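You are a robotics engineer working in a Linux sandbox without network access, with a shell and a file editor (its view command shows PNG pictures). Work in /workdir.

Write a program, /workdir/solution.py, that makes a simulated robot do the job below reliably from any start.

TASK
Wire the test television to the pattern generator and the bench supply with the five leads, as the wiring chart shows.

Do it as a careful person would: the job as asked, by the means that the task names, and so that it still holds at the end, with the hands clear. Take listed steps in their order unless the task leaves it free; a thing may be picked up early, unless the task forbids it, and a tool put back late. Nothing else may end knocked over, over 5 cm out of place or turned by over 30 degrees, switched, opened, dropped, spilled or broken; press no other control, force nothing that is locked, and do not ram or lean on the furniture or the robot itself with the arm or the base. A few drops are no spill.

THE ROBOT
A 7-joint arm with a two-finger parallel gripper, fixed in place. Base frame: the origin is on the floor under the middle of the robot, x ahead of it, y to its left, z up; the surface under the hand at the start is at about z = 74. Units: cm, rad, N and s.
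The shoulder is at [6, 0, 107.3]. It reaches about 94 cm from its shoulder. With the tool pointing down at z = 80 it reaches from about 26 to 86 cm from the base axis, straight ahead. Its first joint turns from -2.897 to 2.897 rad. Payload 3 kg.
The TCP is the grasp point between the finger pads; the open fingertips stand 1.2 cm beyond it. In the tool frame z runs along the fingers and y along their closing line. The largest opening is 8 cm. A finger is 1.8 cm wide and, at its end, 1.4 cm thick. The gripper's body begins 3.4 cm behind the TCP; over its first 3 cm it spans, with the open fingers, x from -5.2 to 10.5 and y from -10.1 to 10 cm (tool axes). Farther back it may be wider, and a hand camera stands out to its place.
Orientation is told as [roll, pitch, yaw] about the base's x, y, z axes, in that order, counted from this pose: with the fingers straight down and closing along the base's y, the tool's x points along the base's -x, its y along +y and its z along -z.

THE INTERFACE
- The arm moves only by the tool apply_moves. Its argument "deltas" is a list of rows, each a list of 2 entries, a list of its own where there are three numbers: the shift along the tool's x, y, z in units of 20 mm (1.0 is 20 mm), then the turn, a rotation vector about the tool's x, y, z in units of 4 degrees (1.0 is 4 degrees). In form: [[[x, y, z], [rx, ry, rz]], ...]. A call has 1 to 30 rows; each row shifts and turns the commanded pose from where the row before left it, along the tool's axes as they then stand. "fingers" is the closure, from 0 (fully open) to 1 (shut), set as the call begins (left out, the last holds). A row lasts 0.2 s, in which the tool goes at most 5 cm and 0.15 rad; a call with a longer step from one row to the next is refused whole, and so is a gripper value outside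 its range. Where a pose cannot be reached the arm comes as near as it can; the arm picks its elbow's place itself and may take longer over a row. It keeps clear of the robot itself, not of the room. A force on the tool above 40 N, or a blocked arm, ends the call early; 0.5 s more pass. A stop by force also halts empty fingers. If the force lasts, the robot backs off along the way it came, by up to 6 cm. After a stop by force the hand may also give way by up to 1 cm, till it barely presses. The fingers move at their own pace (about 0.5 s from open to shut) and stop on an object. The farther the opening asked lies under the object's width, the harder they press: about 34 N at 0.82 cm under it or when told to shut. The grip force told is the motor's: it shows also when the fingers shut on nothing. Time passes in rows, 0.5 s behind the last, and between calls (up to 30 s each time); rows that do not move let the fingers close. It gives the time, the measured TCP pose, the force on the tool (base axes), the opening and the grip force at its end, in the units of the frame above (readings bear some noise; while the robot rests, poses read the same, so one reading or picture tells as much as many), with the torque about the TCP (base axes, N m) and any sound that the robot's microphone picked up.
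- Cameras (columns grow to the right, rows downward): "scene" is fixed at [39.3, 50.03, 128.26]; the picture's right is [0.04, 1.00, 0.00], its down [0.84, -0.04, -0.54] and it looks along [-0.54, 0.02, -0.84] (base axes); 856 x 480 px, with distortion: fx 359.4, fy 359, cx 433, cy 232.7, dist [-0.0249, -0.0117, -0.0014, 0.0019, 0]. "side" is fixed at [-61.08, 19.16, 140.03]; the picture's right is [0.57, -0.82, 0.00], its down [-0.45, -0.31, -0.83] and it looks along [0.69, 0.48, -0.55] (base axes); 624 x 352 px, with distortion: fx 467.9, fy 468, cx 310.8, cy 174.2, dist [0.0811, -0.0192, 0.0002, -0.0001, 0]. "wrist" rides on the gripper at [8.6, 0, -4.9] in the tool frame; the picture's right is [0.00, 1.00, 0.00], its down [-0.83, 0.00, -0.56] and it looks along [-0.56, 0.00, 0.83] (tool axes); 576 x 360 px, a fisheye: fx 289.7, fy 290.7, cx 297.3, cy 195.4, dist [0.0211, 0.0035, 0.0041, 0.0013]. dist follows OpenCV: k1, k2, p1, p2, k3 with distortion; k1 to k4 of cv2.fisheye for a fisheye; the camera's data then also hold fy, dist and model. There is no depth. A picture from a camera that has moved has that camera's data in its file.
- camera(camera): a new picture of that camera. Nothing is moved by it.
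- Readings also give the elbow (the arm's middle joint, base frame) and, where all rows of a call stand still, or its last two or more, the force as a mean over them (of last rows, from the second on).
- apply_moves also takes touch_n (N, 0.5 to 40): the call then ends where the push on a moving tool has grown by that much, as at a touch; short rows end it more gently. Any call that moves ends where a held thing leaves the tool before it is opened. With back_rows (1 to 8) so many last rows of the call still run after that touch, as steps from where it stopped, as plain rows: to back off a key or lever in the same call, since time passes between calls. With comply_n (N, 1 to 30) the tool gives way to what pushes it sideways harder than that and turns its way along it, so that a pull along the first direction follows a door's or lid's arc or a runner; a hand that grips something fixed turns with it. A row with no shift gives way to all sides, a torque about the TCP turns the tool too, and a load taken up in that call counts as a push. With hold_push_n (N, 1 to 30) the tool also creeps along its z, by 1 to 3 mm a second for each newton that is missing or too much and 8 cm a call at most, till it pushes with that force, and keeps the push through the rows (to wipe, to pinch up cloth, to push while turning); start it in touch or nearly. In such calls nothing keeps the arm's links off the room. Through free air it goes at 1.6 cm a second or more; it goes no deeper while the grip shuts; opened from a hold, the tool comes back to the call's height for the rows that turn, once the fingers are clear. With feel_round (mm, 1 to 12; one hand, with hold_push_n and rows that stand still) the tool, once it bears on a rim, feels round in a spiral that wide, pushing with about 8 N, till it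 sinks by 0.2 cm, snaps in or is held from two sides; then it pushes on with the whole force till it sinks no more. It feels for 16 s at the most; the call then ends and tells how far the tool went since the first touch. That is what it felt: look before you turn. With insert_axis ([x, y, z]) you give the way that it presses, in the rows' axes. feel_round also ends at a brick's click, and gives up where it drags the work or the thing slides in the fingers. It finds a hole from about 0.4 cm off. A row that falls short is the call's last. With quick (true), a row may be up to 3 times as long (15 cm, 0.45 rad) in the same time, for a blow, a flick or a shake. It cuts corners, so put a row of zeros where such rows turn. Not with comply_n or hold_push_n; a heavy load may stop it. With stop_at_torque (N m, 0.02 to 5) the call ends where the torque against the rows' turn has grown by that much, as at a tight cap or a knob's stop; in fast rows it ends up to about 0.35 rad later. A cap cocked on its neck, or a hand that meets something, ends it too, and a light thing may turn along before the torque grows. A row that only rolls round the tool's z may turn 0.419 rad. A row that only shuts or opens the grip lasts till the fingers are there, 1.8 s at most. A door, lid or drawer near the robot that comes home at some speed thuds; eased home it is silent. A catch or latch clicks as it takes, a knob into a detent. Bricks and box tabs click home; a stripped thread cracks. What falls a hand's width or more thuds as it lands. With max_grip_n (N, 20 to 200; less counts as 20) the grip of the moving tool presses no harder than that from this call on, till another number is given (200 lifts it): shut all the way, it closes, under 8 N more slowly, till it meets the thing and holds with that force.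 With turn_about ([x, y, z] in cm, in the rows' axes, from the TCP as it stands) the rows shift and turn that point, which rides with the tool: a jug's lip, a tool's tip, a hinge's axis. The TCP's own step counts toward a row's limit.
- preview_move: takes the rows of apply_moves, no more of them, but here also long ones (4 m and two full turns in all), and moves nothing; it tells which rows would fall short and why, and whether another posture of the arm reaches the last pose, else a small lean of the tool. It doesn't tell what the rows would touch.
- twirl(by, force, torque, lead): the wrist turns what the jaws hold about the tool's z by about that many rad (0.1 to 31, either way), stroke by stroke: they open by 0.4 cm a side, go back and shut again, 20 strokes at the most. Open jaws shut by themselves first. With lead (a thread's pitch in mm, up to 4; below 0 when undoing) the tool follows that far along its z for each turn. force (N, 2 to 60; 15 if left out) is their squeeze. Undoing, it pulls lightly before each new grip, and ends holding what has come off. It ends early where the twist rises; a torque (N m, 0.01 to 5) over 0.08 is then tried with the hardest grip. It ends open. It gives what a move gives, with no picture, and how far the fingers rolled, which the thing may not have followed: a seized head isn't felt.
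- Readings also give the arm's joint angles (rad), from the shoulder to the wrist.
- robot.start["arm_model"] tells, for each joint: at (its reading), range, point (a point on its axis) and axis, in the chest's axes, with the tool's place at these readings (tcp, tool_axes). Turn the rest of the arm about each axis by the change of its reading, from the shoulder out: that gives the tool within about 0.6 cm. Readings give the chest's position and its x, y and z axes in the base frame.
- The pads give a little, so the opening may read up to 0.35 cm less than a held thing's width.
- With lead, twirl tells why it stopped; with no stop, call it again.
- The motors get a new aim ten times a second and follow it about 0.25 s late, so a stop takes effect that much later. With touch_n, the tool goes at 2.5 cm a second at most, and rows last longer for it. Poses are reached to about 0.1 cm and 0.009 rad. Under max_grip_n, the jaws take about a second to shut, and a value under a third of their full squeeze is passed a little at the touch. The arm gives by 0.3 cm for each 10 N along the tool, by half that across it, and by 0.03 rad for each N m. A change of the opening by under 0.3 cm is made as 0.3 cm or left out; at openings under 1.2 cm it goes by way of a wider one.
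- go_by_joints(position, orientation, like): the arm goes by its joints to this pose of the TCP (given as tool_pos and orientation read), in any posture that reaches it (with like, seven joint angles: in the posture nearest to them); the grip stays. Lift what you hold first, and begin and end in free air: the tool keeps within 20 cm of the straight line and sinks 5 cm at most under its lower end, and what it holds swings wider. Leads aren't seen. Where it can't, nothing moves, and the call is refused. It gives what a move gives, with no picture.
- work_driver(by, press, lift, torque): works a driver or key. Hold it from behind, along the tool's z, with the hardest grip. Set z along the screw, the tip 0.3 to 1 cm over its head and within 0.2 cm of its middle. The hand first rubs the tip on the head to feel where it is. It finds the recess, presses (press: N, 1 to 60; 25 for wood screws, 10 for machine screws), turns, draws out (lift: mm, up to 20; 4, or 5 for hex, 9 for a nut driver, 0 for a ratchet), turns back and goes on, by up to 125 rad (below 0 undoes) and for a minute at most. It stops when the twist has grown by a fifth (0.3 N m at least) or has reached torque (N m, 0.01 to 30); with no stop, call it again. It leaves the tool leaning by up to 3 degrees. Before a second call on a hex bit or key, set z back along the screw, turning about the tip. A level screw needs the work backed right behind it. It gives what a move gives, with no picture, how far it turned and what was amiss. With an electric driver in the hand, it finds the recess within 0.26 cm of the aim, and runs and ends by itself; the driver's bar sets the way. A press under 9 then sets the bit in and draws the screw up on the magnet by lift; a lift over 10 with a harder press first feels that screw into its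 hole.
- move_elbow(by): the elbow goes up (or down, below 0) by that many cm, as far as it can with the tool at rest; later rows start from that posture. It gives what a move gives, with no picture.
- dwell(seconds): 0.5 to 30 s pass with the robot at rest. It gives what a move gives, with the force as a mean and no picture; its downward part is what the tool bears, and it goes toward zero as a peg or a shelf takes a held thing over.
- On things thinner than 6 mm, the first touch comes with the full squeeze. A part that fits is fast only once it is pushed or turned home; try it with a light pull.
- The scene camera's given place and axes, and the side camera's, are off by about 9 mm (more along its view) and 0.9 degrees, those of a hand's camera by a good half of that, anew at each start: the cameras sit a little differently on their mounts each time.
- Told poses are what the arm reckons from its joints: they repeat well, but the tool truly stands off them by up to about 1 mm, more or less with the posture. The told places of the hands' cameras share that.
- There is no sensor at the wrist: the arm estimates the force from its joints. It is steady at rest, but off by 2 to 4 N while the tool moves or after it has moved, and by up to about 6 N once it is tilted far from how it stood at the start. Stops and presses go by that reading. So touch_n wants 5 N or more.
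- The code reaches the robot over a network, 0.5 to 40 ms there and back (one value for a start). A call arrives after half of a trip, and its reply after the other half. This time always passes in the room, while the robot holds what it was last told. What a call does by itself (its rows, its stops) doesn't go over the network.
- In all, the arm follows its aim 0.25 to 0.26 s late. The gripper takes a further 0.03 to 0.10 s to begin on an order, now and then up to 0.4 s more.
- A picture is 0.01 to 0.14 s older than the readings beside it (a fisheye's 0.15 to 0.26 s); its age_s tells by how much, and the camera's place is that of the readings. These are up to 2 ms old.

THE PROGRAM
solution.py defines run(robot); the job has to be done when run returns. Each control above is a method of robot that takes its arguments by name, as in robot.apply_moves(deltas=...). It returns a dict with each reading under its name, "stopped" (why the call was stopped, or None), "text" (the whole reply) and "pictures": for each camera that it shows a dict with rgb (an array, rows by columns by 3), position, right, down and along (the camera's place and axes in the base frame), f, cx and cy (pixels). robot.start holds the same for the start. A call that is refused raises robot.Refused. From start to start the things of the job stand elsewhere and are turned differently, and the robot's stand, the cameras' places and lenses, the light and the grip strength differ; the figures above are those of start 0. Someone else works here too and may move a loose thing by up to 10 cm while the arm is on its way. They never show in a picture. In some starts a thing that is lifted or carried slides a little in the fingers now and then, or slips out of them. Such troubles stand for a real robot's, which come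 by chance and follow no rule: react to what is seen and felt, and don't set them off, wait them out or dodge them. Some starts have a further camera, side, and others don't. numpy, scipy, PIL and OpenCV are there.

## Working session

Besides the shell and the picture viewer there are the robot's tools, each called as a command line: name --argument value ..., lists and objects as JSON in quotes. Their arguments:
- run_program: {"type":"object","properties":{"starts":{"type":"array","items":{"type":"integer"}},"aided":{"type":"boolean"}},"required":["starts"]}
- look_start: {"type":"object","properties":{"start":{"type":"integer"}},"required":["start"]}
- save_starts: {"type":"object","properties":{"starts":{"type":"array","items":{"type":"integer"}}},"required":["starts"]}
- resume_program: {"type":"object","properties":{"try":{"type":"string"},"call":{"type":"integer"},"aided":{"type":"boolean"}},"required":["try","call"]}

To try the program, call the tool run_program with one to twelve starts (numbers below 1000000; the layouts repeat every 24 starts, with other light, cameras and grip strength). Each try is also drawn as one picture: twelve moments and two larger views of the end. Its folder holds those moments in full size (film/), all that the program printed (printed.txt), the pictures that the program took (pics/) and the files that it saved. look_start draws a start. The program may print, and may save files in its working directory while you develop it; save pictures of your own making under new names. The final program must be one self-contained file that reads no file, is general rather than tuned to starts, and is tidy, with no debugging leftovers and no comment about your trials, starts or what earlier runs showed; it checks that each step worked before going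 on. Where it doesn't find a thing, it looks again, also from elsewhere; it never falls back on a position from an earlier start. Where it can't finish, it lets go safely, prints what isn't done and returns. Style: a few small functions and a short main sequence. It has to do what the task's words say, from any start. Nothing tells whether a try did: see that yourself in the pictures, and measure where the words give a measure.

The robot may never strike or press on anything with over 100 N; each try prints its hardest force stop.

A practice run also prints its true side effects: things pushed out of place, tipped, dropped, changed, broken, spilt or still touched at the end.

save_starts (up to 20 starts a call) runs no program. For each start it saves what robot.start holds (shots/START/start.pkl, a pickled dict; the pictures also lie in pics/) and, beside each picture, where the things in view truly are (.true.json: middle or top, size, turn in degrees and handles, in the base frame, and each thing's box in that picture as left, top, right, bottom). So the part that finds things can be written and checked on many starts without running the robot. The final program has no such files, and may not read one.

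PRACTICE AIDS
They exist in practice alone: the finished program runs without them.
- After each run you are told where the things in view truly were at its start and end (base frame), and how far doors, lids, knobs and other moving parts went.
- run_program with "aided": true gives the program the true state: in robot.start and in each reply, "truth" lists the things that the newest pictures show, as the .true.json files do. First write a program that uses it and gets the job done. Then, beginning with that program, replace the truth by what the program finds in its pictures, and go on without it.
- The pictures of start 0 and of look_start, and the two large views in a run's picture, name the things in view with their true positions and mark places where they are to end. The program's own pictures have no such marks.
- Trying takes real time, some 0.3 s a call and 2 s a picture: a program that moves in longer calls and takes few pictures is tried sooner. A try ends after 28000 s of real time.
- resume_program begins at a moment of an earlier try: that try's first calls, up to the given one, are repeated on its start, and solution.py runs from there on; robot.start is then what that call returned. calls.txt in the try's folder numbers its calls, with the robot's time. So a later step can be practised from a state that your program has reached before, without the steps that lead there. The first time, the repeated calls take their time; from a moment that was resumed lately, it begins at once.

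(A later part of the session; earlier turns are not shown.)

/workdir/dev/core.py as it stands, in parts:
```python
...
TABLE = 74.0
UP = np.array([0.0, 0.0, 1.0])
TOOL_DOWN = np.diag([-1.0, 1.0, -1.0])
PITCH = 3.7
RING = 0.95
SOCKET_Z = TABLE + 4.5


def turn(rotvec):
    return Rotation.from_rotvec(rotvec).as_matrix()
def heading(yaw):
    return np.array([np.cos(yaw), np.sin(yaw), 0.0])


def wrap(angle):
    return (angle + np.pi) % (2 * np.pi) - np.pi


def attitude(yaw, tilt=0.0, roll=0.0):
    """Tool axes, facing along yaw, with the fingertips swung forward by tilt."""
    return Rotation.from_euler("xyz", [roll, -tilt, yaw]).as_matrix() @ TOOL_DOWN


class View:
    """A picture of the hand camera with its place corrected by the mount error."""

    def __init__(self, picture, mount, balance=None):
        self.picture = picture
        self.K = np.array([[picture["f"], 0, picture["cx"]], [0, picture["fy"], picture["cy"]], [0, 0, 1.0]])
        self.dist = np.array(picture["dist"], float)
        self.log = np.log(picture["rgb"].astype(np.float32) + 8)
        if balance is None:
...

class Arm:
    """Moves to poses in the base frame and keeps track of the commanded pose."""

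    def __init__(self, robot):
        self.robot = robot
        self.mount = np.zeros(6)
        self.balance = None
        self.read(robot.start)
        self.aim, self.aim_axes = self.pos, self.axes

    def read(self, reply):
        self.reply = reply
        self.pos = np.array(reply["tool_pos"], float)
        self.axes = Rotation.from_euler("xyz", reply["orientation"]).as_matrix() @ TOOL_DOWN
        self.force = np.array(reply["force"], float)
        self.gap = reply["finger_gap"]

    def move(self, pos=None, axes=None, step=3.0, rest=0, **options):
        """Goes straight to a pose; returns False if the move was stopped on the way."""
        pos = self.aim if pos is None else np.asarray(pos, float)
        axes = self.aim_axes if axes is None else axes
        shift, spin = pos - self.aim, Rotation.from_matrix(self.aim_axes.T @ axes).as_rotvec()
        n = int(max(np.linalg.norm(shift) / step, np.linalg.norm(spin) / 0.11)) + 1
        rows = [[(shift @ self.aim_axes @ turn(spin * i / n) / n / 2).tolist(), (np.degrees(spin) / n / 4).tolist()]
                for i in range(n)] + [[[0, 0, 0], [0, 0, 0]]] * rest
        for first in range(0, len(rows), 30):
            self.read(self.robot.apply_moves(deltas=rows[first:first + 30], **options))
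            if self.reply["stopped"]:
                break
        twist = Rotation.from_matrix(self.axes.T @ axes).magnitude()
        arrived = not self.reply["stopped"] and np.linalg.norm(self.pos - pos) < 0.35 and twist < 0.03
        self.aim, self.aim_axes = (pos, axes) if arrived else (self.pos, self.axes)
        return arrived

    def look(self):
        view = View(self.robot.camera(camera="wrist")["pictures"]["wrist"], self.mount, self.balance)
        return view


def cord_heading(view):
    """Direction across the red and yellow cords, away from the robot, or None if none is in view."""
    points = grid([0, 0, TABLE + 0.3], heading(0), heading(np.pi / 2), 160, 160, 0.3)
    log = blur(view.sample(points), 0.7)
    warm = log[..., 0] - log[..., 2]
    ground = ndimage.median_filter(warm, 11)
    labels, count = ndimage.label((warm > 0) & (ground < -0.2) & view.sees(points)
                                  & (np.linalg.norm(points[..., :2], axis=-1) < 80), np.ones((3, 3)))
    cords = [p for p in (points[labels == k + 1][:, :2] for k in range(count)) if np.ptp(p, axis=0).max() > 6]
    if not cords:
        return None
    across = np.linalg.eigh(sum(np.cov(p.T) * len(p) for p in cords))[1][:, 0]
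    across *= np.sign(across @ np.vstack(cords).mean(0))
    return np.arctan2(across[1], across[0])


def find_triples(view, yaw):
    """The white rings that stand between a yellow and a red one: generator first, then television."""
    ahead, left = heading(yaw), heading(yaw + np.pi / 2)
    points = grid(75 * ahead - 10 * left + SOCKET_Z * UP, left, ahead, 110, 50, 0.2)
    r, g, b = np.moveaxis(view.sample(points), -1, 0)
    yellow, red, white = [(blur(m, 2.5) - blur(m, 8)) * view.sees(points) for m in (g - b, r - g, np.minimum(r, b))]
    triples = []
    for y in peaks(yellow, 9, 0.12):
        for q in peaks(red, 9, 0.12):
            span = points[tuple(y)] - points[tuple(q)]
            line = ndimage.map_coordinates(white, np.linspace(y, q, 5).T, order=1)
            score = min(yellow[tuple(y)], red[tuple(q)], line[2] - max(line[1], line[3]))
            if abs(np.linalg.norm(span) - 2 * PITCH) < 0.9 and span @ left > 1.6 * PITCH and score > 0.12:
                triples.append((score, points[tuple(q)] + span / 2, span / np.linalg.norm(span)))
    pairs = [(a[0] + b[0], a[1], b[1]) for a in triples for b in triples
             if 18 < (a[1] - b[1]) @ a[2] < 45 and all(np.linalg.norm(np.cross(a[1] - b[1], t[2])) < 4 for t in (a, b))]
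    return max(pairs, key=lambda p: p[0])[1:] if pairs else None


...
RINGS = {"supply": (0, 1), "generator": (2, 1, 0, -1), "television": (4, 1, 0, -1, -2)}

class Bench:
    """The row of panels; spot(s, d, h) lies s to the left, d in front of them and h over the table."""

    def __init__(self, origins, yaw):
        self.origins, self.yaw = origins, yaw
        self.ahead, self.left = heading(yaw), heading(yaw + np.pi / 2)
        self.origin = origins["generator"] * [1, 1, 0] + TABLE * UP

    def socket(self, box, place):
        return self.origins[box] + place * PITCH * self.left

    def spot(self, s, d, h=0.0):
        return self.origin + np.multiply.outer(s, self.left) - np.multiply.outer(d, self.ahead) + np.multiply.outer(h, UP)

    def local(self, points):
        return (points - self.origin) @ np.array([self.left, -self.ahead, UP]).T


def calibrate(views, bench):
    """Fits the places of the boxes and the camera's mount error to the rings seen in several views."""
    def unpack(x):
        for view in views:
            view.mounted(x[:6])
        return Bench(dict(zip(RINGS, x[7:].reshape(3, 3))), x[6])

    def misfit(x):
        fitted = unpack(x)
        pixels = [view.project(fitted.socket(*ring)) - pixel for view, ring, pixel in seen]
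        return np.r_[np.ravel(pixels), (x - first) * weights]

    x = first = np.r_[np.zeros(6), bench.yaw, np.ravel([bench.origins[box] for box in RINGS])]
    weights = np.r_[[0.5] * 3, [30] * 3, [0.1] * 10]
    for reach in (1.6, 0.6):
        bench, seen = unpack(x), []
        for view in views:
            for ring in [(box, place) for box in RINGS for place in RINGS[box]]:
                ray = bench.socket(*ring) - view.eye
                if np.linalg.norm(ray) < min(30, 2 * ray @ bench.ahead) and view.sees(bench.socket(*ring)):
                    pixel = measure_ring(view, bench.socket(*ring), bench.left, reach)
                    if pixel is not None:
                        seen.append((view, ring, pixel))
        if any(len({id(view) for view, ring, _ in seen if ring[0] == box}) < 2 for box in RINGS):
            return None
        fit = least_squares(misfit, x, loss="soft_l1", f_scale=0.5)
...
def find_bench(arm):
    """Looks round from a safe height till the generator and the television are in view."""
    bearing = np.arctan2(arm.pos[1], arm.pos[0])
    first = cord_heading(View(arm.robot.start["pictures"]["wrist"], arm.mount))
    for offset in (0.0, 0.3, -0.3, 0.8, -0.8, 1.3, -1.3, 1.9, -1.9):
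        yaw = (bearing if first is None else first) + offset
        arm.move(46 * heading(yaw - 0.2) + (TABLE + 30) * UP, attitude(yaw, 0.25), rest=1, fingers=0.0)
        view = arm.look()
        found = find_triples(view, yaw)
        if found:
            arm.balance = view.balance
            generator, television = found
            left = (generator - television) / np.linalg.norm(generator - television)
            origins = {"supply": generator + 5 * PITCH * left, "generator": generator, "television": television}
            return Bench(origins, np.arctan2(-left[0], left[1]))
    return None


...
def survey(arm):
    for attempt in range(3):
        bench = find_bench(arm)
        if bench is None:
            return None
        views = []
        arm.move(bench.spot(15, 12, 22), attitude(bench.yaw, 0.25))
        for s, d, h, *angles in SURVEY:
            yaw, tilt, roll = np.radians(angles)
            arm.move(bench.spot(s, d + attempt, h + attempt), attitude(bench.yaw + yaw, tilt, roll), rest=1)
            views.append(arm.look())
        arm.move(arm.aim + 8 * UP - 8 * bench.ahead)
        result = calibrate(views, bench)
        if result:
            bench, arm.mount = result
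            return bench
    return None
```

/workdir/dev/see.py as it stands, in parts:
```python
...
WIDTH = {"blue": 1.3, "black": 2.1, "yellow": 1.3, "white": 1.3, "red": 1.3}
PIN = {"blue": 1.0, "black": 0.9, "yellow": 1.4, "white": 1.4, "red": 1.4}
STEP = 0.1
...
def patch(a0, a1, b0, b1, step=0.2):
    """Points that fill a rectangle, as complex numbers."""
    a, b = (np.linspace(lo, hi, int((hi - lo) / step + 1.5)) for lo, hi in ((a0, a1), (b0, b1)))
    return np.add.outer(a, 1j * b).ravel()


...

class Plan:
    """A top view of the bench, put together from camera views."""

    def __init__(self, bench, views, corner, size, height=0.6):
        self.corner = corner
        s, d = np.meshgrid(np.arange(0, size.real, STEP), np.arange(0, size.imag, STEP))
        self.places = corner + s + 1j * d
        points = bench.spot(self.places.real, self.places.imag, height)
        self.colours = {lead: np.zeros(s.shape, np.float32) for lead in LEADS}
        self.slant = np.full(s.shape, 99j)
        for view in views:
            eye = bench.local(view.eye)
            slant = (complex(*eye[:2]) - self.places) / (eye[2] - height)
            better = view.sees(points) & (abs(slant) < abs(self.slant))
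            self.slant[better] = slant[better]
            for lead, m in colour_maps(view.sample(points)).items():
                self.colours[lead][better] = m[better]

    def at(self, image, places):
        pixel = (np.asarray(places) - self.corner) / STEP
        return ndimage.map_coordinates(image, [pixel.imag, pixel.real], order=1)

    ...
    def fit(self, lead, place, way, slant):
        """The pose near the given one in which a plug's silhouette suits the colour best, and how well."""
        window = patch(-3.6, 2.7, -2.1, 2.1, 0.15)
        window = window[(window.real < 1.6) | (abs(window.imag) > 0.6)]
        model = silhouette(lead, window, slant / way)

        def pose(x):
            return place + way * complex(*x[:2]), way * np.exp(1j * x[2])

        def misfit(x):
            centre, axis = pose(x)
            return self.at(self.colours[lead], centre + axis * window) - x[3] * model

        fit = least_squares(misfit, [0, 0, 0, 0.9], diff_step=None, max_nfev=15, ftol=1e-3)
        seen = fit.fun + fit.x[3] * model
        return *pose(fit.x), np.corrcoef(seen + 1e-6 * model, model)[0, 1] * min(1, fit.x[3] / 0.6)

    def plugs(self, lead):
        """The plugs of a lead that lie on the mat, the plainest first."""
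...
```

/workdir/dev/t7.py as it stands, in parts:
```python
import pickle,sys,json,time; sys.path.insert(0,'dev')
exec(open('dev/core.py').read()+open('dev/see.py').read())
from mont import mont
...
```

View /workdir/v/m.png

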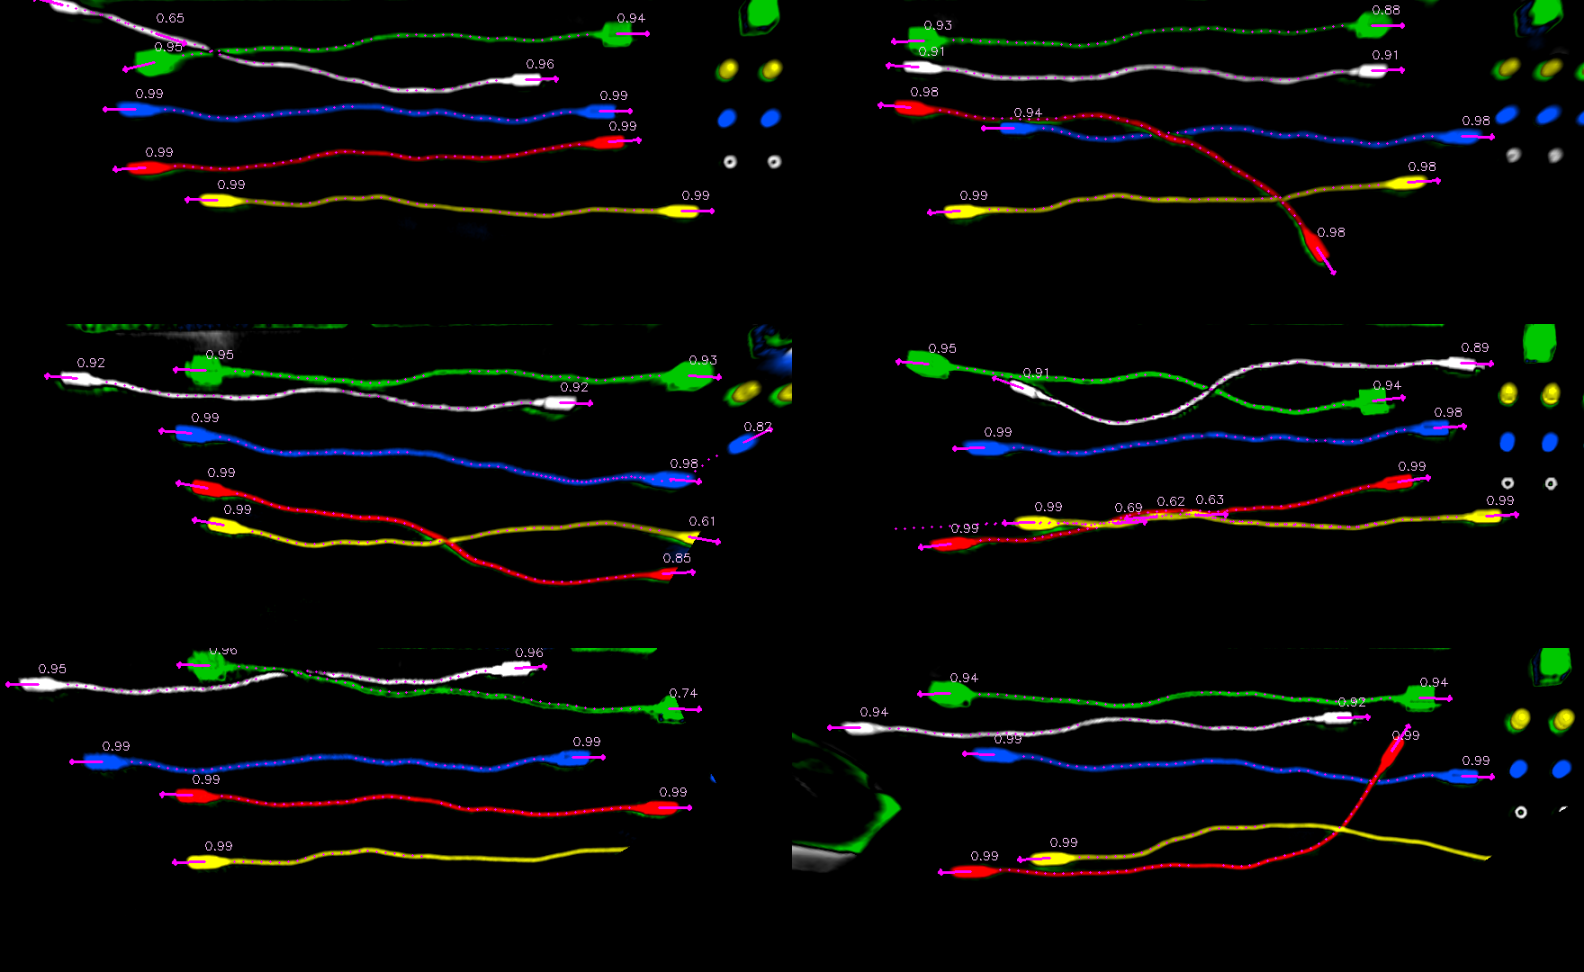

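```bash
cd /workdir && cp dev/core.py dev/core_old.py && python - <<'EOF'
import re
s=open('dev/core.py').read()
# attitude -> axes of a pose; Arm with Euler interpolation
a=s.index('def attitude'); b=s.index('class View')
s=s[:a]+'''def tool_axes(pose):
    return Rotation.from_euler("xyz", pose[3:]).as_matrix() @ TOOL_DOWN


def make_pose(pos, roll, pitch, yaw):
    """Six numbers, with the yaw counted the way the wrist can turn there."""
    middle = np.arctan2(pos[1], pos[0]) + np.pi / 4
    return np.r_[pos, roll, pitch, middle + wrap(yaw - middle)]


'''+s[b:]
a=s.index('class Arm'); b=s.index('def cord_heading')
s=s[:a]+'''class Arm:
    """Moves to poses in the base frame and keeps track of the commanded pose."""

    def __init__(self, robot):
        self.robot = robot
        self.mount = np.zeros(6)
        self.balance = None
        self.heard = ""
        self.read(robot.start)
        self.aim = self.pose

    def read(self, reply):
        self.reply = reply
        self.pose = make_pose(reply["tool_pos"], *reply["orientation"])
        self.gap = reply["finger_gap"]
        self.heard += " ".join(line for line in reply["text"].splitlines() if line.startswith("heard"))

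    def move(self, pose=None, step=3.0, rest=0, **options):
        """Goes straight to a pose; returns False if it did not get there."""
        pose = self.aim if pose is None else pose
        way = pose - self.aim
        path = np.linspace(self.aim, pose, int(max(np.linalg.norm(way[:3]) / step, np.linalg.norm(way[3:]) / 0.11)) + 2)
        rows = [[((b - a)[:3] @ tool_axes(a) / 2).tolist(),
                 (np.degrees(Rotation.from_matrix(tool_axes(a).T @ tool_axes(b)).as_rotvec()) / 4).tolist()]
                for a, b in zip(path, path[1:])] + [STILL] * rest
        for first in range(0, len(rows), 30):
            self.read(self.robot.apply_moves(deltas=rows[first:first + 30], **options))
            if self.reply["stopped"]:
                break
        miss = self.pose - pose
        arrived = not self.reply["stopped"] and np.linalg.norm(miss[:3]) < 0.35 and np.linalg.norm(miss[3:]) < 0.03
        self.aim = pose if arrived else self.pose
        return arrived

    def shift(self, by, **options):
        return self.move(self.aim + np.r_[by, 0, 0, 0], **options)

    def look(self):
        return View(self.robot.camera(camera="wrist")["pictures"]["wrist"], self.mount, self.balance)


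'''+s[b:]
s=s.replace('SOCKET_Z = TABLE + 4.5\n','SOCKET_Z = TABLE + 4.5\nSTILL = [[0, 0, 0], [0, 0, 0]]\nFACING = -1j\n')
a=s.index('class Bench'); b=s.index('def calibrate')
s=s[:a]+'''class Bench:
    """The row of panels. A place is a complex number: cm to the left along them, plus 1j per cm in front of them."""

    def __init__(self, origins, yaw):
        self.origins, self.yaw = origins, yaw
        self.ahead, self.left = heading(yaw), heading(yaw + np.pi / 2)
        self.origin = origins["generator"] * [1, 1, 0] + TABLE * UP

    def socket(self, box, number):
        return self.origins[box] + number * PITCH * self.left

    def spot(self, place, height):
        return (self.origin + np.multiply.outer(np.real(place), self.left)
                - np.multiply.outer(np.imag(place), self.ahead) + np.multiply.outer(height, UP))

    def place(self, point):
        return (point - self.origin) @ (self.left - 1j * self.ahead)

    def pose(self, place, height, way=FACING, tilt=0.0, roll=0.0):
        """The hand pointing along way, with the fingertips swung forward by tilt."""
        return make_pose(self.spot(place, height), roll, -tilt, self.yaw + np.angle(way / FACING))


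'''+s[b:]
s=s.replace('for ring in [(box, place) for box in RINGS for place in RINGS[box]]','for ring in [(box, number) for box in RINGS for number in RINGS[box]]')
s=s.replace('bearing = np.arctan2(arm.pos[1], arm.pos[0])','bearing = np.arctan2(arm.pose[1], arm.pose[0])')
s=s.replace('arm.move(46 * heading(yaw - 0.2) + (TABLE + 30) * UP, attitude(yaw, 0.25), rest=1, fingers=0.0)','arm.move(make_pose(46 * heading(yaw - 0.2) + (TABLE + 30) * UP, 0, -0.25, yaw), rest=1, fingers=0.0)')
s=s.replace('arm.move(bench.spot(15, 12, 22), attitude(bench.yaw, 0.25))','arm.move(bench.pose(15 + 12j, 22, tilt=0.25))')
s=s.replace('arm.move(bench.spot(s, d + attempt, h + attempt), attitude(bench.yaw + yaw, tilt, roll), rest=1)','arm.move(bench.pose(complex(s, d + attempt), h + attempt, FACING * np.exp(1j * yaw), tilt, roll), rest=1)')
s=s.replace('arm.move(arm.aim + 8 * UP - 8 * bench.ahead)','arm.shift(8 * UP - 8 * bench.ahead)')
open('dev/core.py','w').write(s)
s=open('dev/see.py').read()
s=s.replace('bench.spot(self.places.real, self.places.imag, height)','bench.spot(self.places, height)')
s=s.replace('''            eye = bench.local(view.eye)
            slant = (complex(*eye[:2]) - self.places) / (eye[2] - height)''','''            slant = (bench.place(view.eye) - self.places) / (view.eye[2] - TABLE - height)''')
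s=s.replace(', diff_step=None','')
open('dev/see.py','w').write(s)
EOF
cat > dev/job.py <<'EOF'


CHART = {"blue": (("supply", 0), ("television", 4)),
         "black": (("generator", 3), ("television", 2)),
         "yellow": (("generator", 1), ("television", 1)),
         "white": (("generator", 0), ("television", 0)),
         "red": (("generator", -1), ("television", -1))}
PUSH_TILT, RAKE_TILT = 0.26, 0.35
CARRY = 8.5
Grip = namedtuple("Grip", "place height way tilt opening")

# The hand's outline: (forward, above the grasp point, half width) of its body, the box on it, and the camera.
HULL = np.array([(f, y, b) for f, b, half in ((1.8, 3.4, 10.1), (-1.8, 3.4, 10.1), (3.2, 5.5, 10.1), (-3.2, 5.5, 10.1),
                                              (5.2, 4.4, 2.2), (-6.5, 3.4, 2.5), (-8.5, 3.6, 2.5), (-10.5, 4.6, 2.5))
                 for y in np.linspace(-half, half, 13)])


class Job:
    def __init__(self, arm, bench):
        self.arm, self.bench = arm, bench
        self.empty = {lead: list(sockets) for lead, sockets in CHART.items()}
        self.tried = []
        self.wall = -49.0

    def socket_place(self, socket):
        return self.bench.place(self.bench.socket(*socket))

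    def filled(self):
        return [self.socket_place(s) for lead in CHART for s in CHART[lead] if s not in self.empty[lead]]

    def go(self, place, height, way=FACING, tilt=0.0, **options):
        return self.arm.move(self.bench.pose(place, height, way, tilt), **options)

    def rise(self, height):
        self.arm.shift(max(0, TABLE + height - self.arm.aim[2]) * UP)

    def open(self, gap):
        self.arm.move(fingers=float(np.clip(1 - gap / 8, 0, 1)), rest=2)

    # What the hand can do where

    def fits(self, grip):
        """Whether the arm reaches a grip with the hand clear of the boxes, the wall and the plugs that are in."""
        pose = self.bench.pose(*grip[:4])
        bearing = np.arctan2(pose[1], pose[0])
        wrist = pose[:3] - 20.7 * tool_axes(pose)[:, 2] - 8.8 * heading(bearing) - SHOULDER
        if not (29 < np.linalg.norm(wrist) < 70 and abs(pose[5] - bearing - np.pi / 4) < 2.75):
            return False
        side = (HULL[:, 0] + 1j * HULL[:, 2]) * np.exp(1j * grip.tilt)
        places = grip.place + grip.way * (side.real + 1j * HULL[:, 1])
        s, d = places.real, places.imag
        top = np.where(d < 0.4, np.where(s < self.socket_place(("television", 5)).real, 7.5, 10.2), 0.0)
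        top[s > self.socket_place(("supply", 3.5)).real] += 3
        for socket in self.filled():
            top[(abs(s - socket.real) < 1.8) & (d < 6.5)] += 5.6
        return bool(np.all((grip.height + side.imag > top) & (s > self.wall + 0.5)))

    def clutter(self, image, grip, width):
        """The area of things that the fingers would land on or sweep in."""
        half = grip.opening / 2 + 1.6
        places = grip.place + grip.way * patch(-1.1, 1.1 + grip.tilt, -half, half)
        return self.plan.at(image, places).sum() * 0.04

    def survey_mat(self, attempt):
        """Looks down on both halves of the bench and finds the loose plugs."""
        self.rise(14)
        views = []
        stations = [12 + 21j, -28 + 21j]
        for place in sorted(stations, key=lambda p: abs(p - self.bench.place(self.arm.aim[:3]))):
            self.go(place + 4 * min(attempt, 1) * 1j ** attempt, 30, tilt=-0.3, rest=1, fingers=0.0)
            views.append(self.arm.look())
        self.plan = Plan(self.bench, views, self.wall + 0.5 + 0.4j, 88 + 45j)
        self.plugs = [plug for lead in CHART for plug in self.plan.plugs(lead)[:len(self.empty[lead])]]
        self.things = np.float32(sum(self.plan.colours.values()) > 0.4)

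    def around(self, plug):
        """Maps of all things but this plug, and of those among them that stand higher than a cord."""
        places = self.plan.places
        tall = cv2.morphologyEx(self.things, cv2.MORPH_OPEN, cv2.getStructuringElement(cv2.MORPH_ELLIPSE, (10, 10)))
        for other in self.plugs:
            tall[outline(other, places, 0.0)] = 1
        for socket in self.filled():
            tall[(abs(places.real - socket.real) < 2) & (places.imag < 11)] = 1
        keep = ~outline(plug, places, 0.3)
        return np.maximum(self.things, tall) * keep, tall * keep

    def grips(self, plug):
        """The best grip to plug in with and the best to move the plug with, each as (cost, grip) or None."""
        low, tall = self.around(plug)
        width = WIDTH[plug.lead]
        pushing, lifting = [], []
        for aside in (0, 0.6, -0.6, 1.2, -1.2, 1.8, -1.8, 2.4, -2.4, 2.9, -2.9):
            opening = min(8, width + 0.9 + 2 * abs(aside))
            for along in (-0.4, 0.2, -0.9):
                place = plug.place + plug.way * complex(along, aside)
                cost = 0.3 * abs(aside) + 0.3 * abs(along + 0.4)
                grip = Grip(place, 1.52, plug.way, PUSH_TILT, opening)
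                if self.fits(grip):
                    pushing.append((cost + 10 * self.clutter(low, grip, width), grip))
                for way in (plug.way, -plug.way):
                    grip = Grip(place, 1.68, way, 0.0, opening)
                    if self.fits(grip):
                        lifting.append((cost + self.clutter(10 * tall + 0.5 * low, grip, width) + 0.2 * (way != plug.way), grip))
        for k in range(1, 7):
            way = unit(plug.cord[k - 1] - plug.cord[k + 1])
            others = low * (np.abs(self.plan.places[..., None] - np.linspace(plug.cord[k - 1] + way, plug.cord[k + 1] - way, 9)).min(-1) > 0.5)
            for way in (way, -way):
                for tilt in (0.0, PUSH_TILT):
                    grip = Grip(plug.cord[k], 1.3 + 0.8 * tilt, way, tilt, 1.4)
                    if self.fits(grip):
                        lifting.append((2 + 0.2 * k + tilt + 10 * self.clutter(others, grip, 0.45), grip))
        return [min(options, key=lambda o: o[0], default=None) for options in (pushing, lifting)]

    def rake_for(self, plug):
        """The best place to hook the cord behind a plug that lies close to the boxes, as (cost, grip) or None."""
        _, tall = self.around(plug)
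        options = []
        for k in range(1, len(plug.cord) - 1):
            for behind in (1.2, 0.7, 0.2):
                grip = Grip(plug.cord[k] - 1j * behind, 1.5, FACING, RAKE_TILT, 0)
                if grip.place.imag > 1.5 and abs((plug.cord[k + 1] - plug.cord[k - 1]).real) > 1.2 and self.fits(grip):
                    path = grip.place + patch(-1.6, 1.6, -1.2, max(1, 12 - grip.place.imag))
                    options.append((2 + 0.2 * k + 2 * (1.2 - behind) + 0.08 * self.plan.at(tall, path).sum(), grip))
        return min(options, key=lambda o: o[0], default=None)

    def free_spot(self, plug, grip):
        """Where to lay a plug so that it lies free, out of the way, and without a pull on its cord."""
        low, _ = self.around(plug)
        for point in plug.cord[:14]:
            low[abs(self.plan.places - point) < 1.0] = 0
        room = ndimage.distance_transform_edt(np.pad(low == 0, 1))[1:-1, 1:-1] * STEP
        places = patch(self.wall + 9, 27, 17, 41, 1.5)
        anchor = plug.cord[-1]
        ways = unit(places - anchor)
        cost = 3 * np.maximum(0, 4.5 - self.plan.at(room, places[:, None] + np.outer(ways, [-2, 0, 2])).min(1))
        cost += 0.7 * np.maximum(0, 26 - places.imag) + 0.06 * abs(places - plug.place) + 0.3 * abs(abs(places - anchor) - 22)
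        cord = np.linspace(places, anchor, 12)
        for other in self.plugs:
            if other.lead != plug.lead:
                cost += 1.5 * np.maximum(0, 5 - abs(cord - other.place).min(0))
        for socket in set(CHART[plug.lead]) - set(self.empty[plug.lead]):
            cost += 3 * np.maximum(0, abs(places - self.socket_place(socket) - 8j) - 36)
        for k in np.argsort(cost):
            spin = ways[k] / plug.way
            target = grip._replace(place=places[k] + (grip.place - plug.place) * spin, way=grip.way * spin)
            if self.fits(target) and self.fits(Grip(places[k], 1.52, ways[k], PUSH_TILT, 0)):
                return target
        return grip

    def socket_for(self, plug):
        sockets = self.empty[plug.lead]
        mate = [p.place for p in self.plugs if p.lead == plug.lead and p is not plug] + [plug.cord[-1]]
        return sockets[0] if plug.place.real > mate[0].real else sockets[-1]

    def choose(self):
        """The most promising next step, as (cost, action, plug, grip), or None."""
        steps = []
        deep = [p for p in self.plugs if p.place.imag < 11]
        for plug in self.plugs:
            pushing, lifting = self.grips(plug)
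            socket = self.socket_place(self.socket_for(plug))
            if any(p is plug for p in deep):
                raking = self.rake_for(plug)
                if raking:
                    steps.append((raking[0] - 0.1 * plug.place.imag, self.rake, plug, raking[1]))
                if lifting:
                    steps.append((lifting[0] - 0.1 * plug.place.imag - 1, self.lay_free, plug, lifting[1]))
                continue
            in_the_way = any(abs((plug.place - p.place).real) < 4.5 for p in deep) and plug.place.imag < 15.5
            if lifting:
                clean = pushing and pushing[0] < 1.5
                steps.append((lifting[0] + (1 if in_the_way else 20 if clean else 13), self.lay_free, plug, lifting[1]))
            if pushing:
                covered = sum(abs((p.place - socket).real) < 7 and p.place.imag < 23 for p in self.plugs if p is not plug)
                steps.append((10 + 2 * pushing[0] + 2 * covered + 0.05 * plug.place.imag, self.plug_in, plug, pushing[1]))
        steps = [(cost + 3 * sum(a == action and lead == plug.lead and abs(place - plug.place) < 2 for a, lead, place in self.tried),
                  action, plug, grip) for cost, action, plug, grip in steps]
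        note("  options", " ".join(f"{a.__name__[:4]}-{p.lead[:3]}{p.place.real:.0f}:{c:.1f}" for c, a, p, g in sorted(steps, key=lambda s: s[0])[:8]))
        return min(steps, key=lambda step: step[0], default=None)

    # Actions

    def hover(self, plug, grip):
        """Brings the hand over a grip and looks again; gives the plug as it lies now, or None if it has moved."""
        self.go(grip.place, 16, grip.way, grip.tilt, fingers=1 - grip.opening / 8)
        if not self.go(grip.place, CARRY, grip.way, grip.tilt, rest=1):
            return None
        corner = complex(plug.place.real - 8, max(0.4, plug.place.imag - 8))
        near = Plan(self.bench, [self.arm.look()], corner, 16 + 16j)
        place, way, score = near.fit(plug.lead, plug.place, plug.way, near.at(near.slant, [plug.place])[0])
        note("  close", np.round((place - plug.place) / plug.way, 2), np.degrees(np.angle(way / plug.way)), score)
        if score < 0.7 or abs(place - plug.place) > 1:
            return None
        return plug._replace(place=place, way=way)

    def take(self, plug, grip):
        """Closes the fingers on a plug or its cord; gives the plug as last seen, or None."""
        if abs(grip.place - plug.place) < 3.1 and grip.opening > 1.5:
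            seen = self.hover(plug, grip)
            if seen is None:
                return None
            spin = seen.way / plug.way
            grip = grip._replace(place=seen.place + (grip.place - plug.place) * spin, way=grip.way * spin)
            plug = seen
        else:
            self.go(grip.place, 16, grip.way, grip.tilt, fingers=1 - grip.opening / 8)
        self.go(grip.place, grip.height + 1.6, grip.way, grip.tilt, step=2)
        self.go(*grip[:4], step=0.35, touch_n=6)
        st(self, "  down")
        if self.arm.pose[2] > TABLE + grip.height + 0.35:
            return None
        self.arm.move(fingers=1.0, rest=4)
        st(self, "  shut")
        if self.arm.gap < 0.15:
            self.open(grip.opening)
            return None
        return plug

    def carry(self, target):
        """Lifts what is held and brings it over a grip; False if it was lost on the way."""
        gap = self.arm.gap
        self.rise(CARRY)
        arrived = self.go(target.place, CARRY, target.way, target.tilt, step=2.5)
        st(self, "  carried")
        return arrived and self.arm.gap > gap - 0.25

    def put_down(self, target):
        if self.carry(target):
            self.go(target.place, target.height + 1.2, target.way, target.tilt, step=2)
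            self.go(target.place, target.height + 0.1, target.way, target.tilt, step=0.4, touch_n=6)
        elif self.arm.gap > 0.15:
            self.arm.shift((TABLE + 2 - self.arm.aim[2]) * UP, step=0.5, touch_n=6)
        self.open(self.arm.gap + 1.2)

    def lay_free(self, plug, grip):
        target = self.free_spot(plug, grip)
        note("  target", np.round(target.place, 1), np.degrees(np.angle(target.way)))
        if self.take(plug, grip):
            self.put_down(target)

    def rake(self, plug, grip):
        """Hooks the closed fingers behind a cord and draws it away from the boxes."""
        self.go(grip.place + 3j, 14, tilt=grip.tilt, fingers=1.0)
        self.go(grip.place, 3, tilt=grip.tilt, step=2)
        self.go(grip.place, 1.3, tilt=grip.tilt, step=0.3, touch_n=6)
        st(self, "  down")
        if self.arm.pose[2] < TABLE + 2.1:
            self.arm.shift(0.05 * UP - max(3, 10.5 - plug.place.imag) * self.bench.ahead, step=1, rest=1)
            st(self, "  raked")
            self.arm.shift(1.5 * UP + 0.7 * self.bench.ahead)

    def plug_in(self, plug, grip):
        """Takes a plug by its body and pushes it home; lays it down again if it does not snap in."""
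        arm, bench, socket = self.arm, self.bench, self.socket_for(plug)
        spare = self.free_spot(plug, grip)
        plug = self.take(plug, grip)
        if plug is None:
            return
        nose = 1.5 + ((plug.place - bench.place(arm.pose[:3])) / plug.way).real
        place = self.socket_place(socket) + 1j * nose
        height = bench.socket(*socket)[2] - TABLE + (arm.pose[2] - TABLE - 0.65)
        if abs(arm.gap - WIDTH[plug.lead] + 0.12) < 0.2 and self.carry(grip._replace(place=place + 7j, way=FACING)):
            self.go(place + 1j * (PIN[plug.lead] + 1.5), CARRY, tilt=PUSH_TILT)
            self.go(place + 1j * (PIN[plug.lead] + 0.5), height, tilt=PUSH_TILT, step=1.5, rest=1)
            st(self, "  pre"); arm.look()
            arm.heard = ""
            self.go(place - 0.3j, height, tilt=PUSH_TILT, step=0.2, touch_n=6)
            st(self, "  touch")
            arm.move(rest=4, hold_push_n=25, feel_round=4, insert_axis=(bench.ahead @ tool_axes(arm.aim)).tolist())
            arm.aim = arm.pose
            st(self, "  feel"); note("  short", np.round(bench.place(arm.pose[:3]) - place, 2), arm.pose[2] - TABLE - height)
            if "snap" in arm.heard:
                self.empty[plug.lead].remove(socket)
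                self.open(arm.gap + 0.9)
                arm.shift(5 * UP - 1.5 * bench.ahead)
                return
            arm.shift(-3 * bench.ahead, step=1)
        self.put_down(spare)


def main(robot):
    arm = Arm(robot)
    bench = survey(arm)
    job = Job(arm, bench)
    TRACK.append(job)
    misses = 0
    for _ in range(LIMIT):
        job.survey_mat(misses)
        note("t", arm.reply["clock"], " ".join(f"{p.lead[:3]}({p.place.real:.0f},{p.place.imag:.0f}){p.score:.2f}" for p in job.plugs))
        if not any(job.empty.values()):
            break
        step = job.choose()
        if step is None:
            misses += 1
            if misses > 3:
                break
            continue
        _, action, plug, grip = step
        job.tried.append((action, plug.lead, plug.place))
        note(len(LOG), action.__name__.upper(), plug.lead, np.round(plug.place, 1), "grip", np.round((grip.place - plug.place) / plug.way, 1), grip.height, grip.tilt, grip.opening)
        action(plug, grip)
    print("left", {k: v for k, v in job.empty.items() if v}, "steps", len(job.tried))
EOF
python - <<'EOF'
s=open('/workdir/dev/core.py').read()
s=s.replace("FACING = -1j\n","FACING = -1j\nSHOULDER = np.array([6.0, 0.0, 107.3])\n")
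s=s.replace("def wrap(angle):","def unit(z):\n    return z / abs(z)\n\n\ndef wrap(angle):")
open('/workdir/dev/core.py','w').write(s)
s=open('/workdir/dev/see.py').read()
s=s.replace('class Plan:','''def outline(plug, places, margin):
    """Which of the places a plug covers, from its pin to the start of its cord."""
    z = (places - plug.place) / plug.way
    return (abs(z.imag) < WIDTH[plug.lead] / 2 + margin) & (z.real > -2.3 - margin) & (z.real < 1.5 + PIN[plug.lead] + margin)


class Plan:''')
open('/workdir/dev/see.py','w').write(s)
EOF
cat > dev/dbg.py <<'EOF'

import pickle, time, sys
np.set_printoptions(suppress=True, precision=2, linewidth=200)
LOG=[]; TRACK=[]; LIMIT=40
def look(self):
    rep=self.robot.camera(camera='wrist'); pic=dict(rep['pictures']['wrist'])
    v=View(pic,self.mount,self.balance)
    job=TRACK[0] if TRACK else None
    LOG.append(dict(tag=sys._getframe(1).f_code.co_name,pic=pic,pose=self.pose.copy(),truth=rep.get('truth'),gap=self.gap,mount=self.mount.copy(),balance=self.balance,clock=self.reply['clock'],
        bench=(job.bench.origins,job.bench.yaw) if job else None, empty={k:list(x) for k,x in job.empty.items()} if job else None))
    return v
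Arm.look=look
NOTES=open('notes.txt','w')
def note(*a):
    print(*[round(float(x),2) if isinstance(x,(float,np.floating)) else x for x in a],file=NOTES,flush=True)
def st(job,tag):
    arm=job.arm; r=arm.reply
    note(tag,np.round(job.bench.place(arm.pose[:3]),1),arm.pose[2]-TABLE,'F',np.round(r['force']).astype(int),'gap',arm.gap,(r['stopped'] or '')[:70].replace('stopped in row','row').replace('the force on the tool','F'),*[l for l in r['text'].split('\n') if 'heard' in l])
def run(robot):
    try: main(robot)
    finally: pickle.dump(LOG,open('log.pkl','wb'))
EOF
cat > dev/build.sh <<'EOF'
cd /workdir; cat dev/core.py dev/see.py dev/job.py dev/dbg.py > solution.py; python -c "import ast;ast.parse(open('solution.py').read())"
EOF
sh dev/build.sh; python - <<'EOF'
import pickle
s=pickle.load(open('/workdir/shots/5/start.pkl','rb')); print(s.keys()); print(s['text'][:600])
EOF
grep -n "heard" runs/007_start5/calls.txt | head -3; tail -3 runs/007_start5/calls.txt | cut -c1-300
```

```text
dict_keys(['stopped', 'text', 'clock', 'tool_pos', 'orientation', 'force', 'wrist_torque', 'finger_gap', 'finger_force', 'joint angles', 'elbow', 'chest position', 'chest axes', 'pictures', 'arm_model'])
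clock: 0.0
tool_pos: [44.48, -2.9, 112.87]
orientation: [0.0, 0.002, 0.0]
force: [0.0, 0.0, 0.0]
wrist_torque: [0.0, 0.0, 0.0]
finger_gap: 7.99
finger_force: 0.0
joint angles: [-0.038, -0.538, -0.033, 2.45, -0.017, 1.23, -0.059]
elbow: [-3.1, 0.09, 138.7]
chest position: [-0.02, 0.01, 107.3]
chest axes: [[1.0, 0.0004, 0.0], [-0.0004, 1.0, 0.0], [0.0, 0.0, 1.0]]
126 176.5 s apply_moves
127 178.6 s apply_moves
128 178.6 s camera
```

run_program --starts '[5,15,22]' --aided true

```text
start 5: the program ran to its end; ended at 1014 s after 552 calls; force stops 0; side effects: none; picture: runs/008_start5/film.png
truly, at the start (base frame, cm): blue power lead middle [60.5, -16.2, 74.3]; blue power plug middle [60.4, 9.3, 74.6], turned 0.0 degrees; blue power plug middle [60.8, -41.7, 74.6], turned -180.0 degrees; black digital lead middle [68.3, -14.3, 74.3]; black digital plug middle [69.1, 11.1, 74.6], turned -1.0 degrees; black digital plug middle [66.0, -39.7, 74.7], turned 169.0 degrees; yellow video lead middle [50.1, -7.3, 74.3]; yellow video plug middle [49.4, 18.4, 74.6], turned 1.0 degrees; yellow video plug middle [50.8, -33.0, 74.6], turned -179.0 degrees; white audio lead middle [66.0, -24.2, 74.3]; white audio plug middle [63.8, 1.3, 74.6], turned -1.0 degrees; white audio plug middle [71.9, -49.2, 74.6], turned -169.0 degrees; red audio lead middle [55.6, -15.3, 74.3]; red audio plug middle [57.1, 10.4, 74.6], turned -3.0 degrees; red audio plug middle [54.3, -40.9, 74.6], turned 177.0 degrees
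truly, at the end (base frame, cm): blue power lead middle [60.7, -6.0, 75.8]; blue power plug middle [71.6, 9.3, 78.4], turned 104.0 degrees; blue power plug middle [71.7, -21.4, 78.5], turned 92.0 degrees; black digital lead middle [55.9, -4.7, 76.2]; black digital plug middle [48.0, 7.5, 74.8], turned 40.0 degrees; black digital plug middle [54.5, -18.7, 76.0], turned -155.0 degrees; yellow video lead middle [60.1, -18.2, 76.0]; yellow video plug middle [71.9, -5.5, 78.5], turned -90.0 degrees; yellow video plug middle [71.9, -32.5, 78.5], turned -90.0 degrees; white audio lead middle [64.3, -20.6, 76.7]; white audio plug middle [71.9, -9.2, 78.5], turned -92.0 degrees; white audio plug middle [71.9, -36.2, 78.5], turned 91.0 degrees; red audio lead middle [60.5, -24.9, 75.9]; red audio plug middle [71.9, -12.9, 78.5], turned -90.0 degrees; red audio plug middle [71.9, -39.9, 78.5], turned -90.0 degrees; white spacer middle [54.7, 23.1, 74.6], turned 90.0 degrees
left {'black': [('generator', 3), ('television', 2)]} steps 38

start 15: the program ran to its end; ended at 1156 s after 591 calls; force stops 2, the hardest at 40 N; side effects: hk white plug b is still touched; picture: runs/008_start15/film.png
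truly, at the start (base frame, cm): blue power lead middle [58.4, -11.7, 74.3]; blue power plug middle [58.1, 13.8, 74.6], turned 1.0 degrees; blue power plug middle [59.0, -37.1, 74.6], turned -179.0 degrees; black digital lead middle [67.7, -17.5, 74.3]; black digital plug middle [68.1, 7.9, 74.6], turned -1.0 degrees; black digital plug middle [67.3, -43.0, 74.6], turned 179.0 degrees; yellow video lead middle [48.0, -12.0, 74.3]; yellow video plug middle [45.4, 13.5, 74.6], turned 6.0 degrees; yellow video plug middle [50.5, -37.6, 74.6], turned -174.0 degrees; white audio lead middle [63.4, -17.0, 74.3]; white audio plug middle [63.3, 8.7, 74.6], turned 0.0 degrees; white audio plug middle [63.7, -42.7, 74.6], turned -180.0 degrees; red audio lead middle [55.1, -20.0, 74.3]; red audio plug middle [56.6, 5.7, 74.6], turned -3.0 degrees; red audio plug middle [53.8, -45.7, 74.6], turned 177.0 degrees
truly, at the end (base frame, cm): blue power lead middle [60.1, -14.4, 76.9]; blue power plug middle [67.4, -2.6, 74.7], turned 167.0 degrees; blue power plug middle [71.7, -21.3, 78.4], turned -102.0 degrees; black digital lead middle [50.1, -16.9, 75.2]; black digital plug middle [45.2, -11.4, 75.1], turned 66.0 degrees; black digital plug middle [40.9, -33.9, 75.1], turned 75.0 degrees; yellow video lead middle [60.0, -18.6, 76.0]; yellow video plug middle [71.9, -5.5, 78.5], turned -90.0 degrees; yellow video plug middle [71.9, -32.5, 78.5], turned -90.0 degrees; white audio lead middle [52.4, -10.2, 75.6]; white audio plug middle [71.9, -9.2, 78.5], turned -90.0 degrees; white audio plug middle [47.5, 4.7, 74.6], turned 154.0 degrees; red audio lead middle [55.4, -23.4, 75.7]; red audio plug middle [71.9, -12.9, 78.5], turned -90.0 degrees; red audio plug middle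 [44.2, -42.4, 75.0], turned 140.0 degrees; white spacer middle [54.7, 23.1, 74.6], turned 90.0 degrees
left {'blue': [('supply', 0)], 'black': [('generator', 3), ('television', 2)], 'white': [('television', 0)], 'red': [('television', -1)]} steps 40

start 22: the program ran to its end; ended at 1123 s after 609 calls; force stops 1, the hardest at 40 N; side effects: none; picture: runs/008_start22/film.png
truly, at the start (base frame, cm): blue power lead middle [59.6, -5.6, 74.4]; blue power plug middle [57.8, 19.6, 74.6], turned 1.0 degrees; blue power plug middle [68.5, -27.6, 75.3], turned -132.0 degrees; black digital lead middle [67.0, -6.5, 74.3]; black digital plug middle [65.0, 18.8, 74.6], turned 5.0 degrees; black digital plug middle [69.1, -31.9, 74.7], turned -176.0 degrees; yellow video lead middle [48.0, -8.0, 74.3]; yellow video plug middle [46.1, 17.6, 74.6], turned 4.0 degrees; yellow video plug middle [49.9, -33.6, 74.6], turned -176.0 degrees; white audio lead middle [65.7, -18.9, 74.3]; white audio plug middle [63.4, 6.7, 74.6], turned 5.0 degrees; white audio plug middle [68.3, -44.5, 74.6], turned -175.0 degrees; red audio lead middle [58.1, -15.4, 74.4]; red audio plug middle [56.2, 9.9, 74.6], turned -2.0 degrees; red audio plug middle [59.5, -40.7, 74.6], turned -177.0 degrees
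truly, at the end (base frame, cm): blue power lead middle [63.0, -4.1, 76.4]; blue power plug middle [71.7, 14.3, 78.5], turned -88.0 degrees; blue power plug middle [71.7, -16.4, 78.6], turned 83.0 degrees; black digital lead middle [62.6, -12.7, 74.5]; black digital plug middle [44.1, -4.0, 74.6], turned 86.0 degrees; black digital plug middle [61.6, -32.0, 74.6], turned 143.0 degrees; yellow video lead middle [60.9, -14.1, 75.7]; yellow video plug middle [71.9, -0.5, 78.5], turned -90.0 degrees; yellow video plug middle [71.9, -27.5, 78.5], turned -90.0 degrees; white audio lead middle [63.1, -16.5, 76.1]; white audio plug middle [71.9, -4.2, 78.5], turned -89.0 degrees; white audio plug middle [71.9, -31.2, 78.5], turned -92.0 degrees; red audio lead middle [62.1, -18.3, 75.6]; red audio plug middle [71.9, -7.9, 78.5], turned -90.0 degrees; red audio plug middle [71.9, -34.9, 78.5], turned -90.0 degrees; white spacer middle [54.7, 28.1, 74.6], turned 90.0 degrees
left {'black': [('generator', 3), ('television', 2)]} steps 37
```

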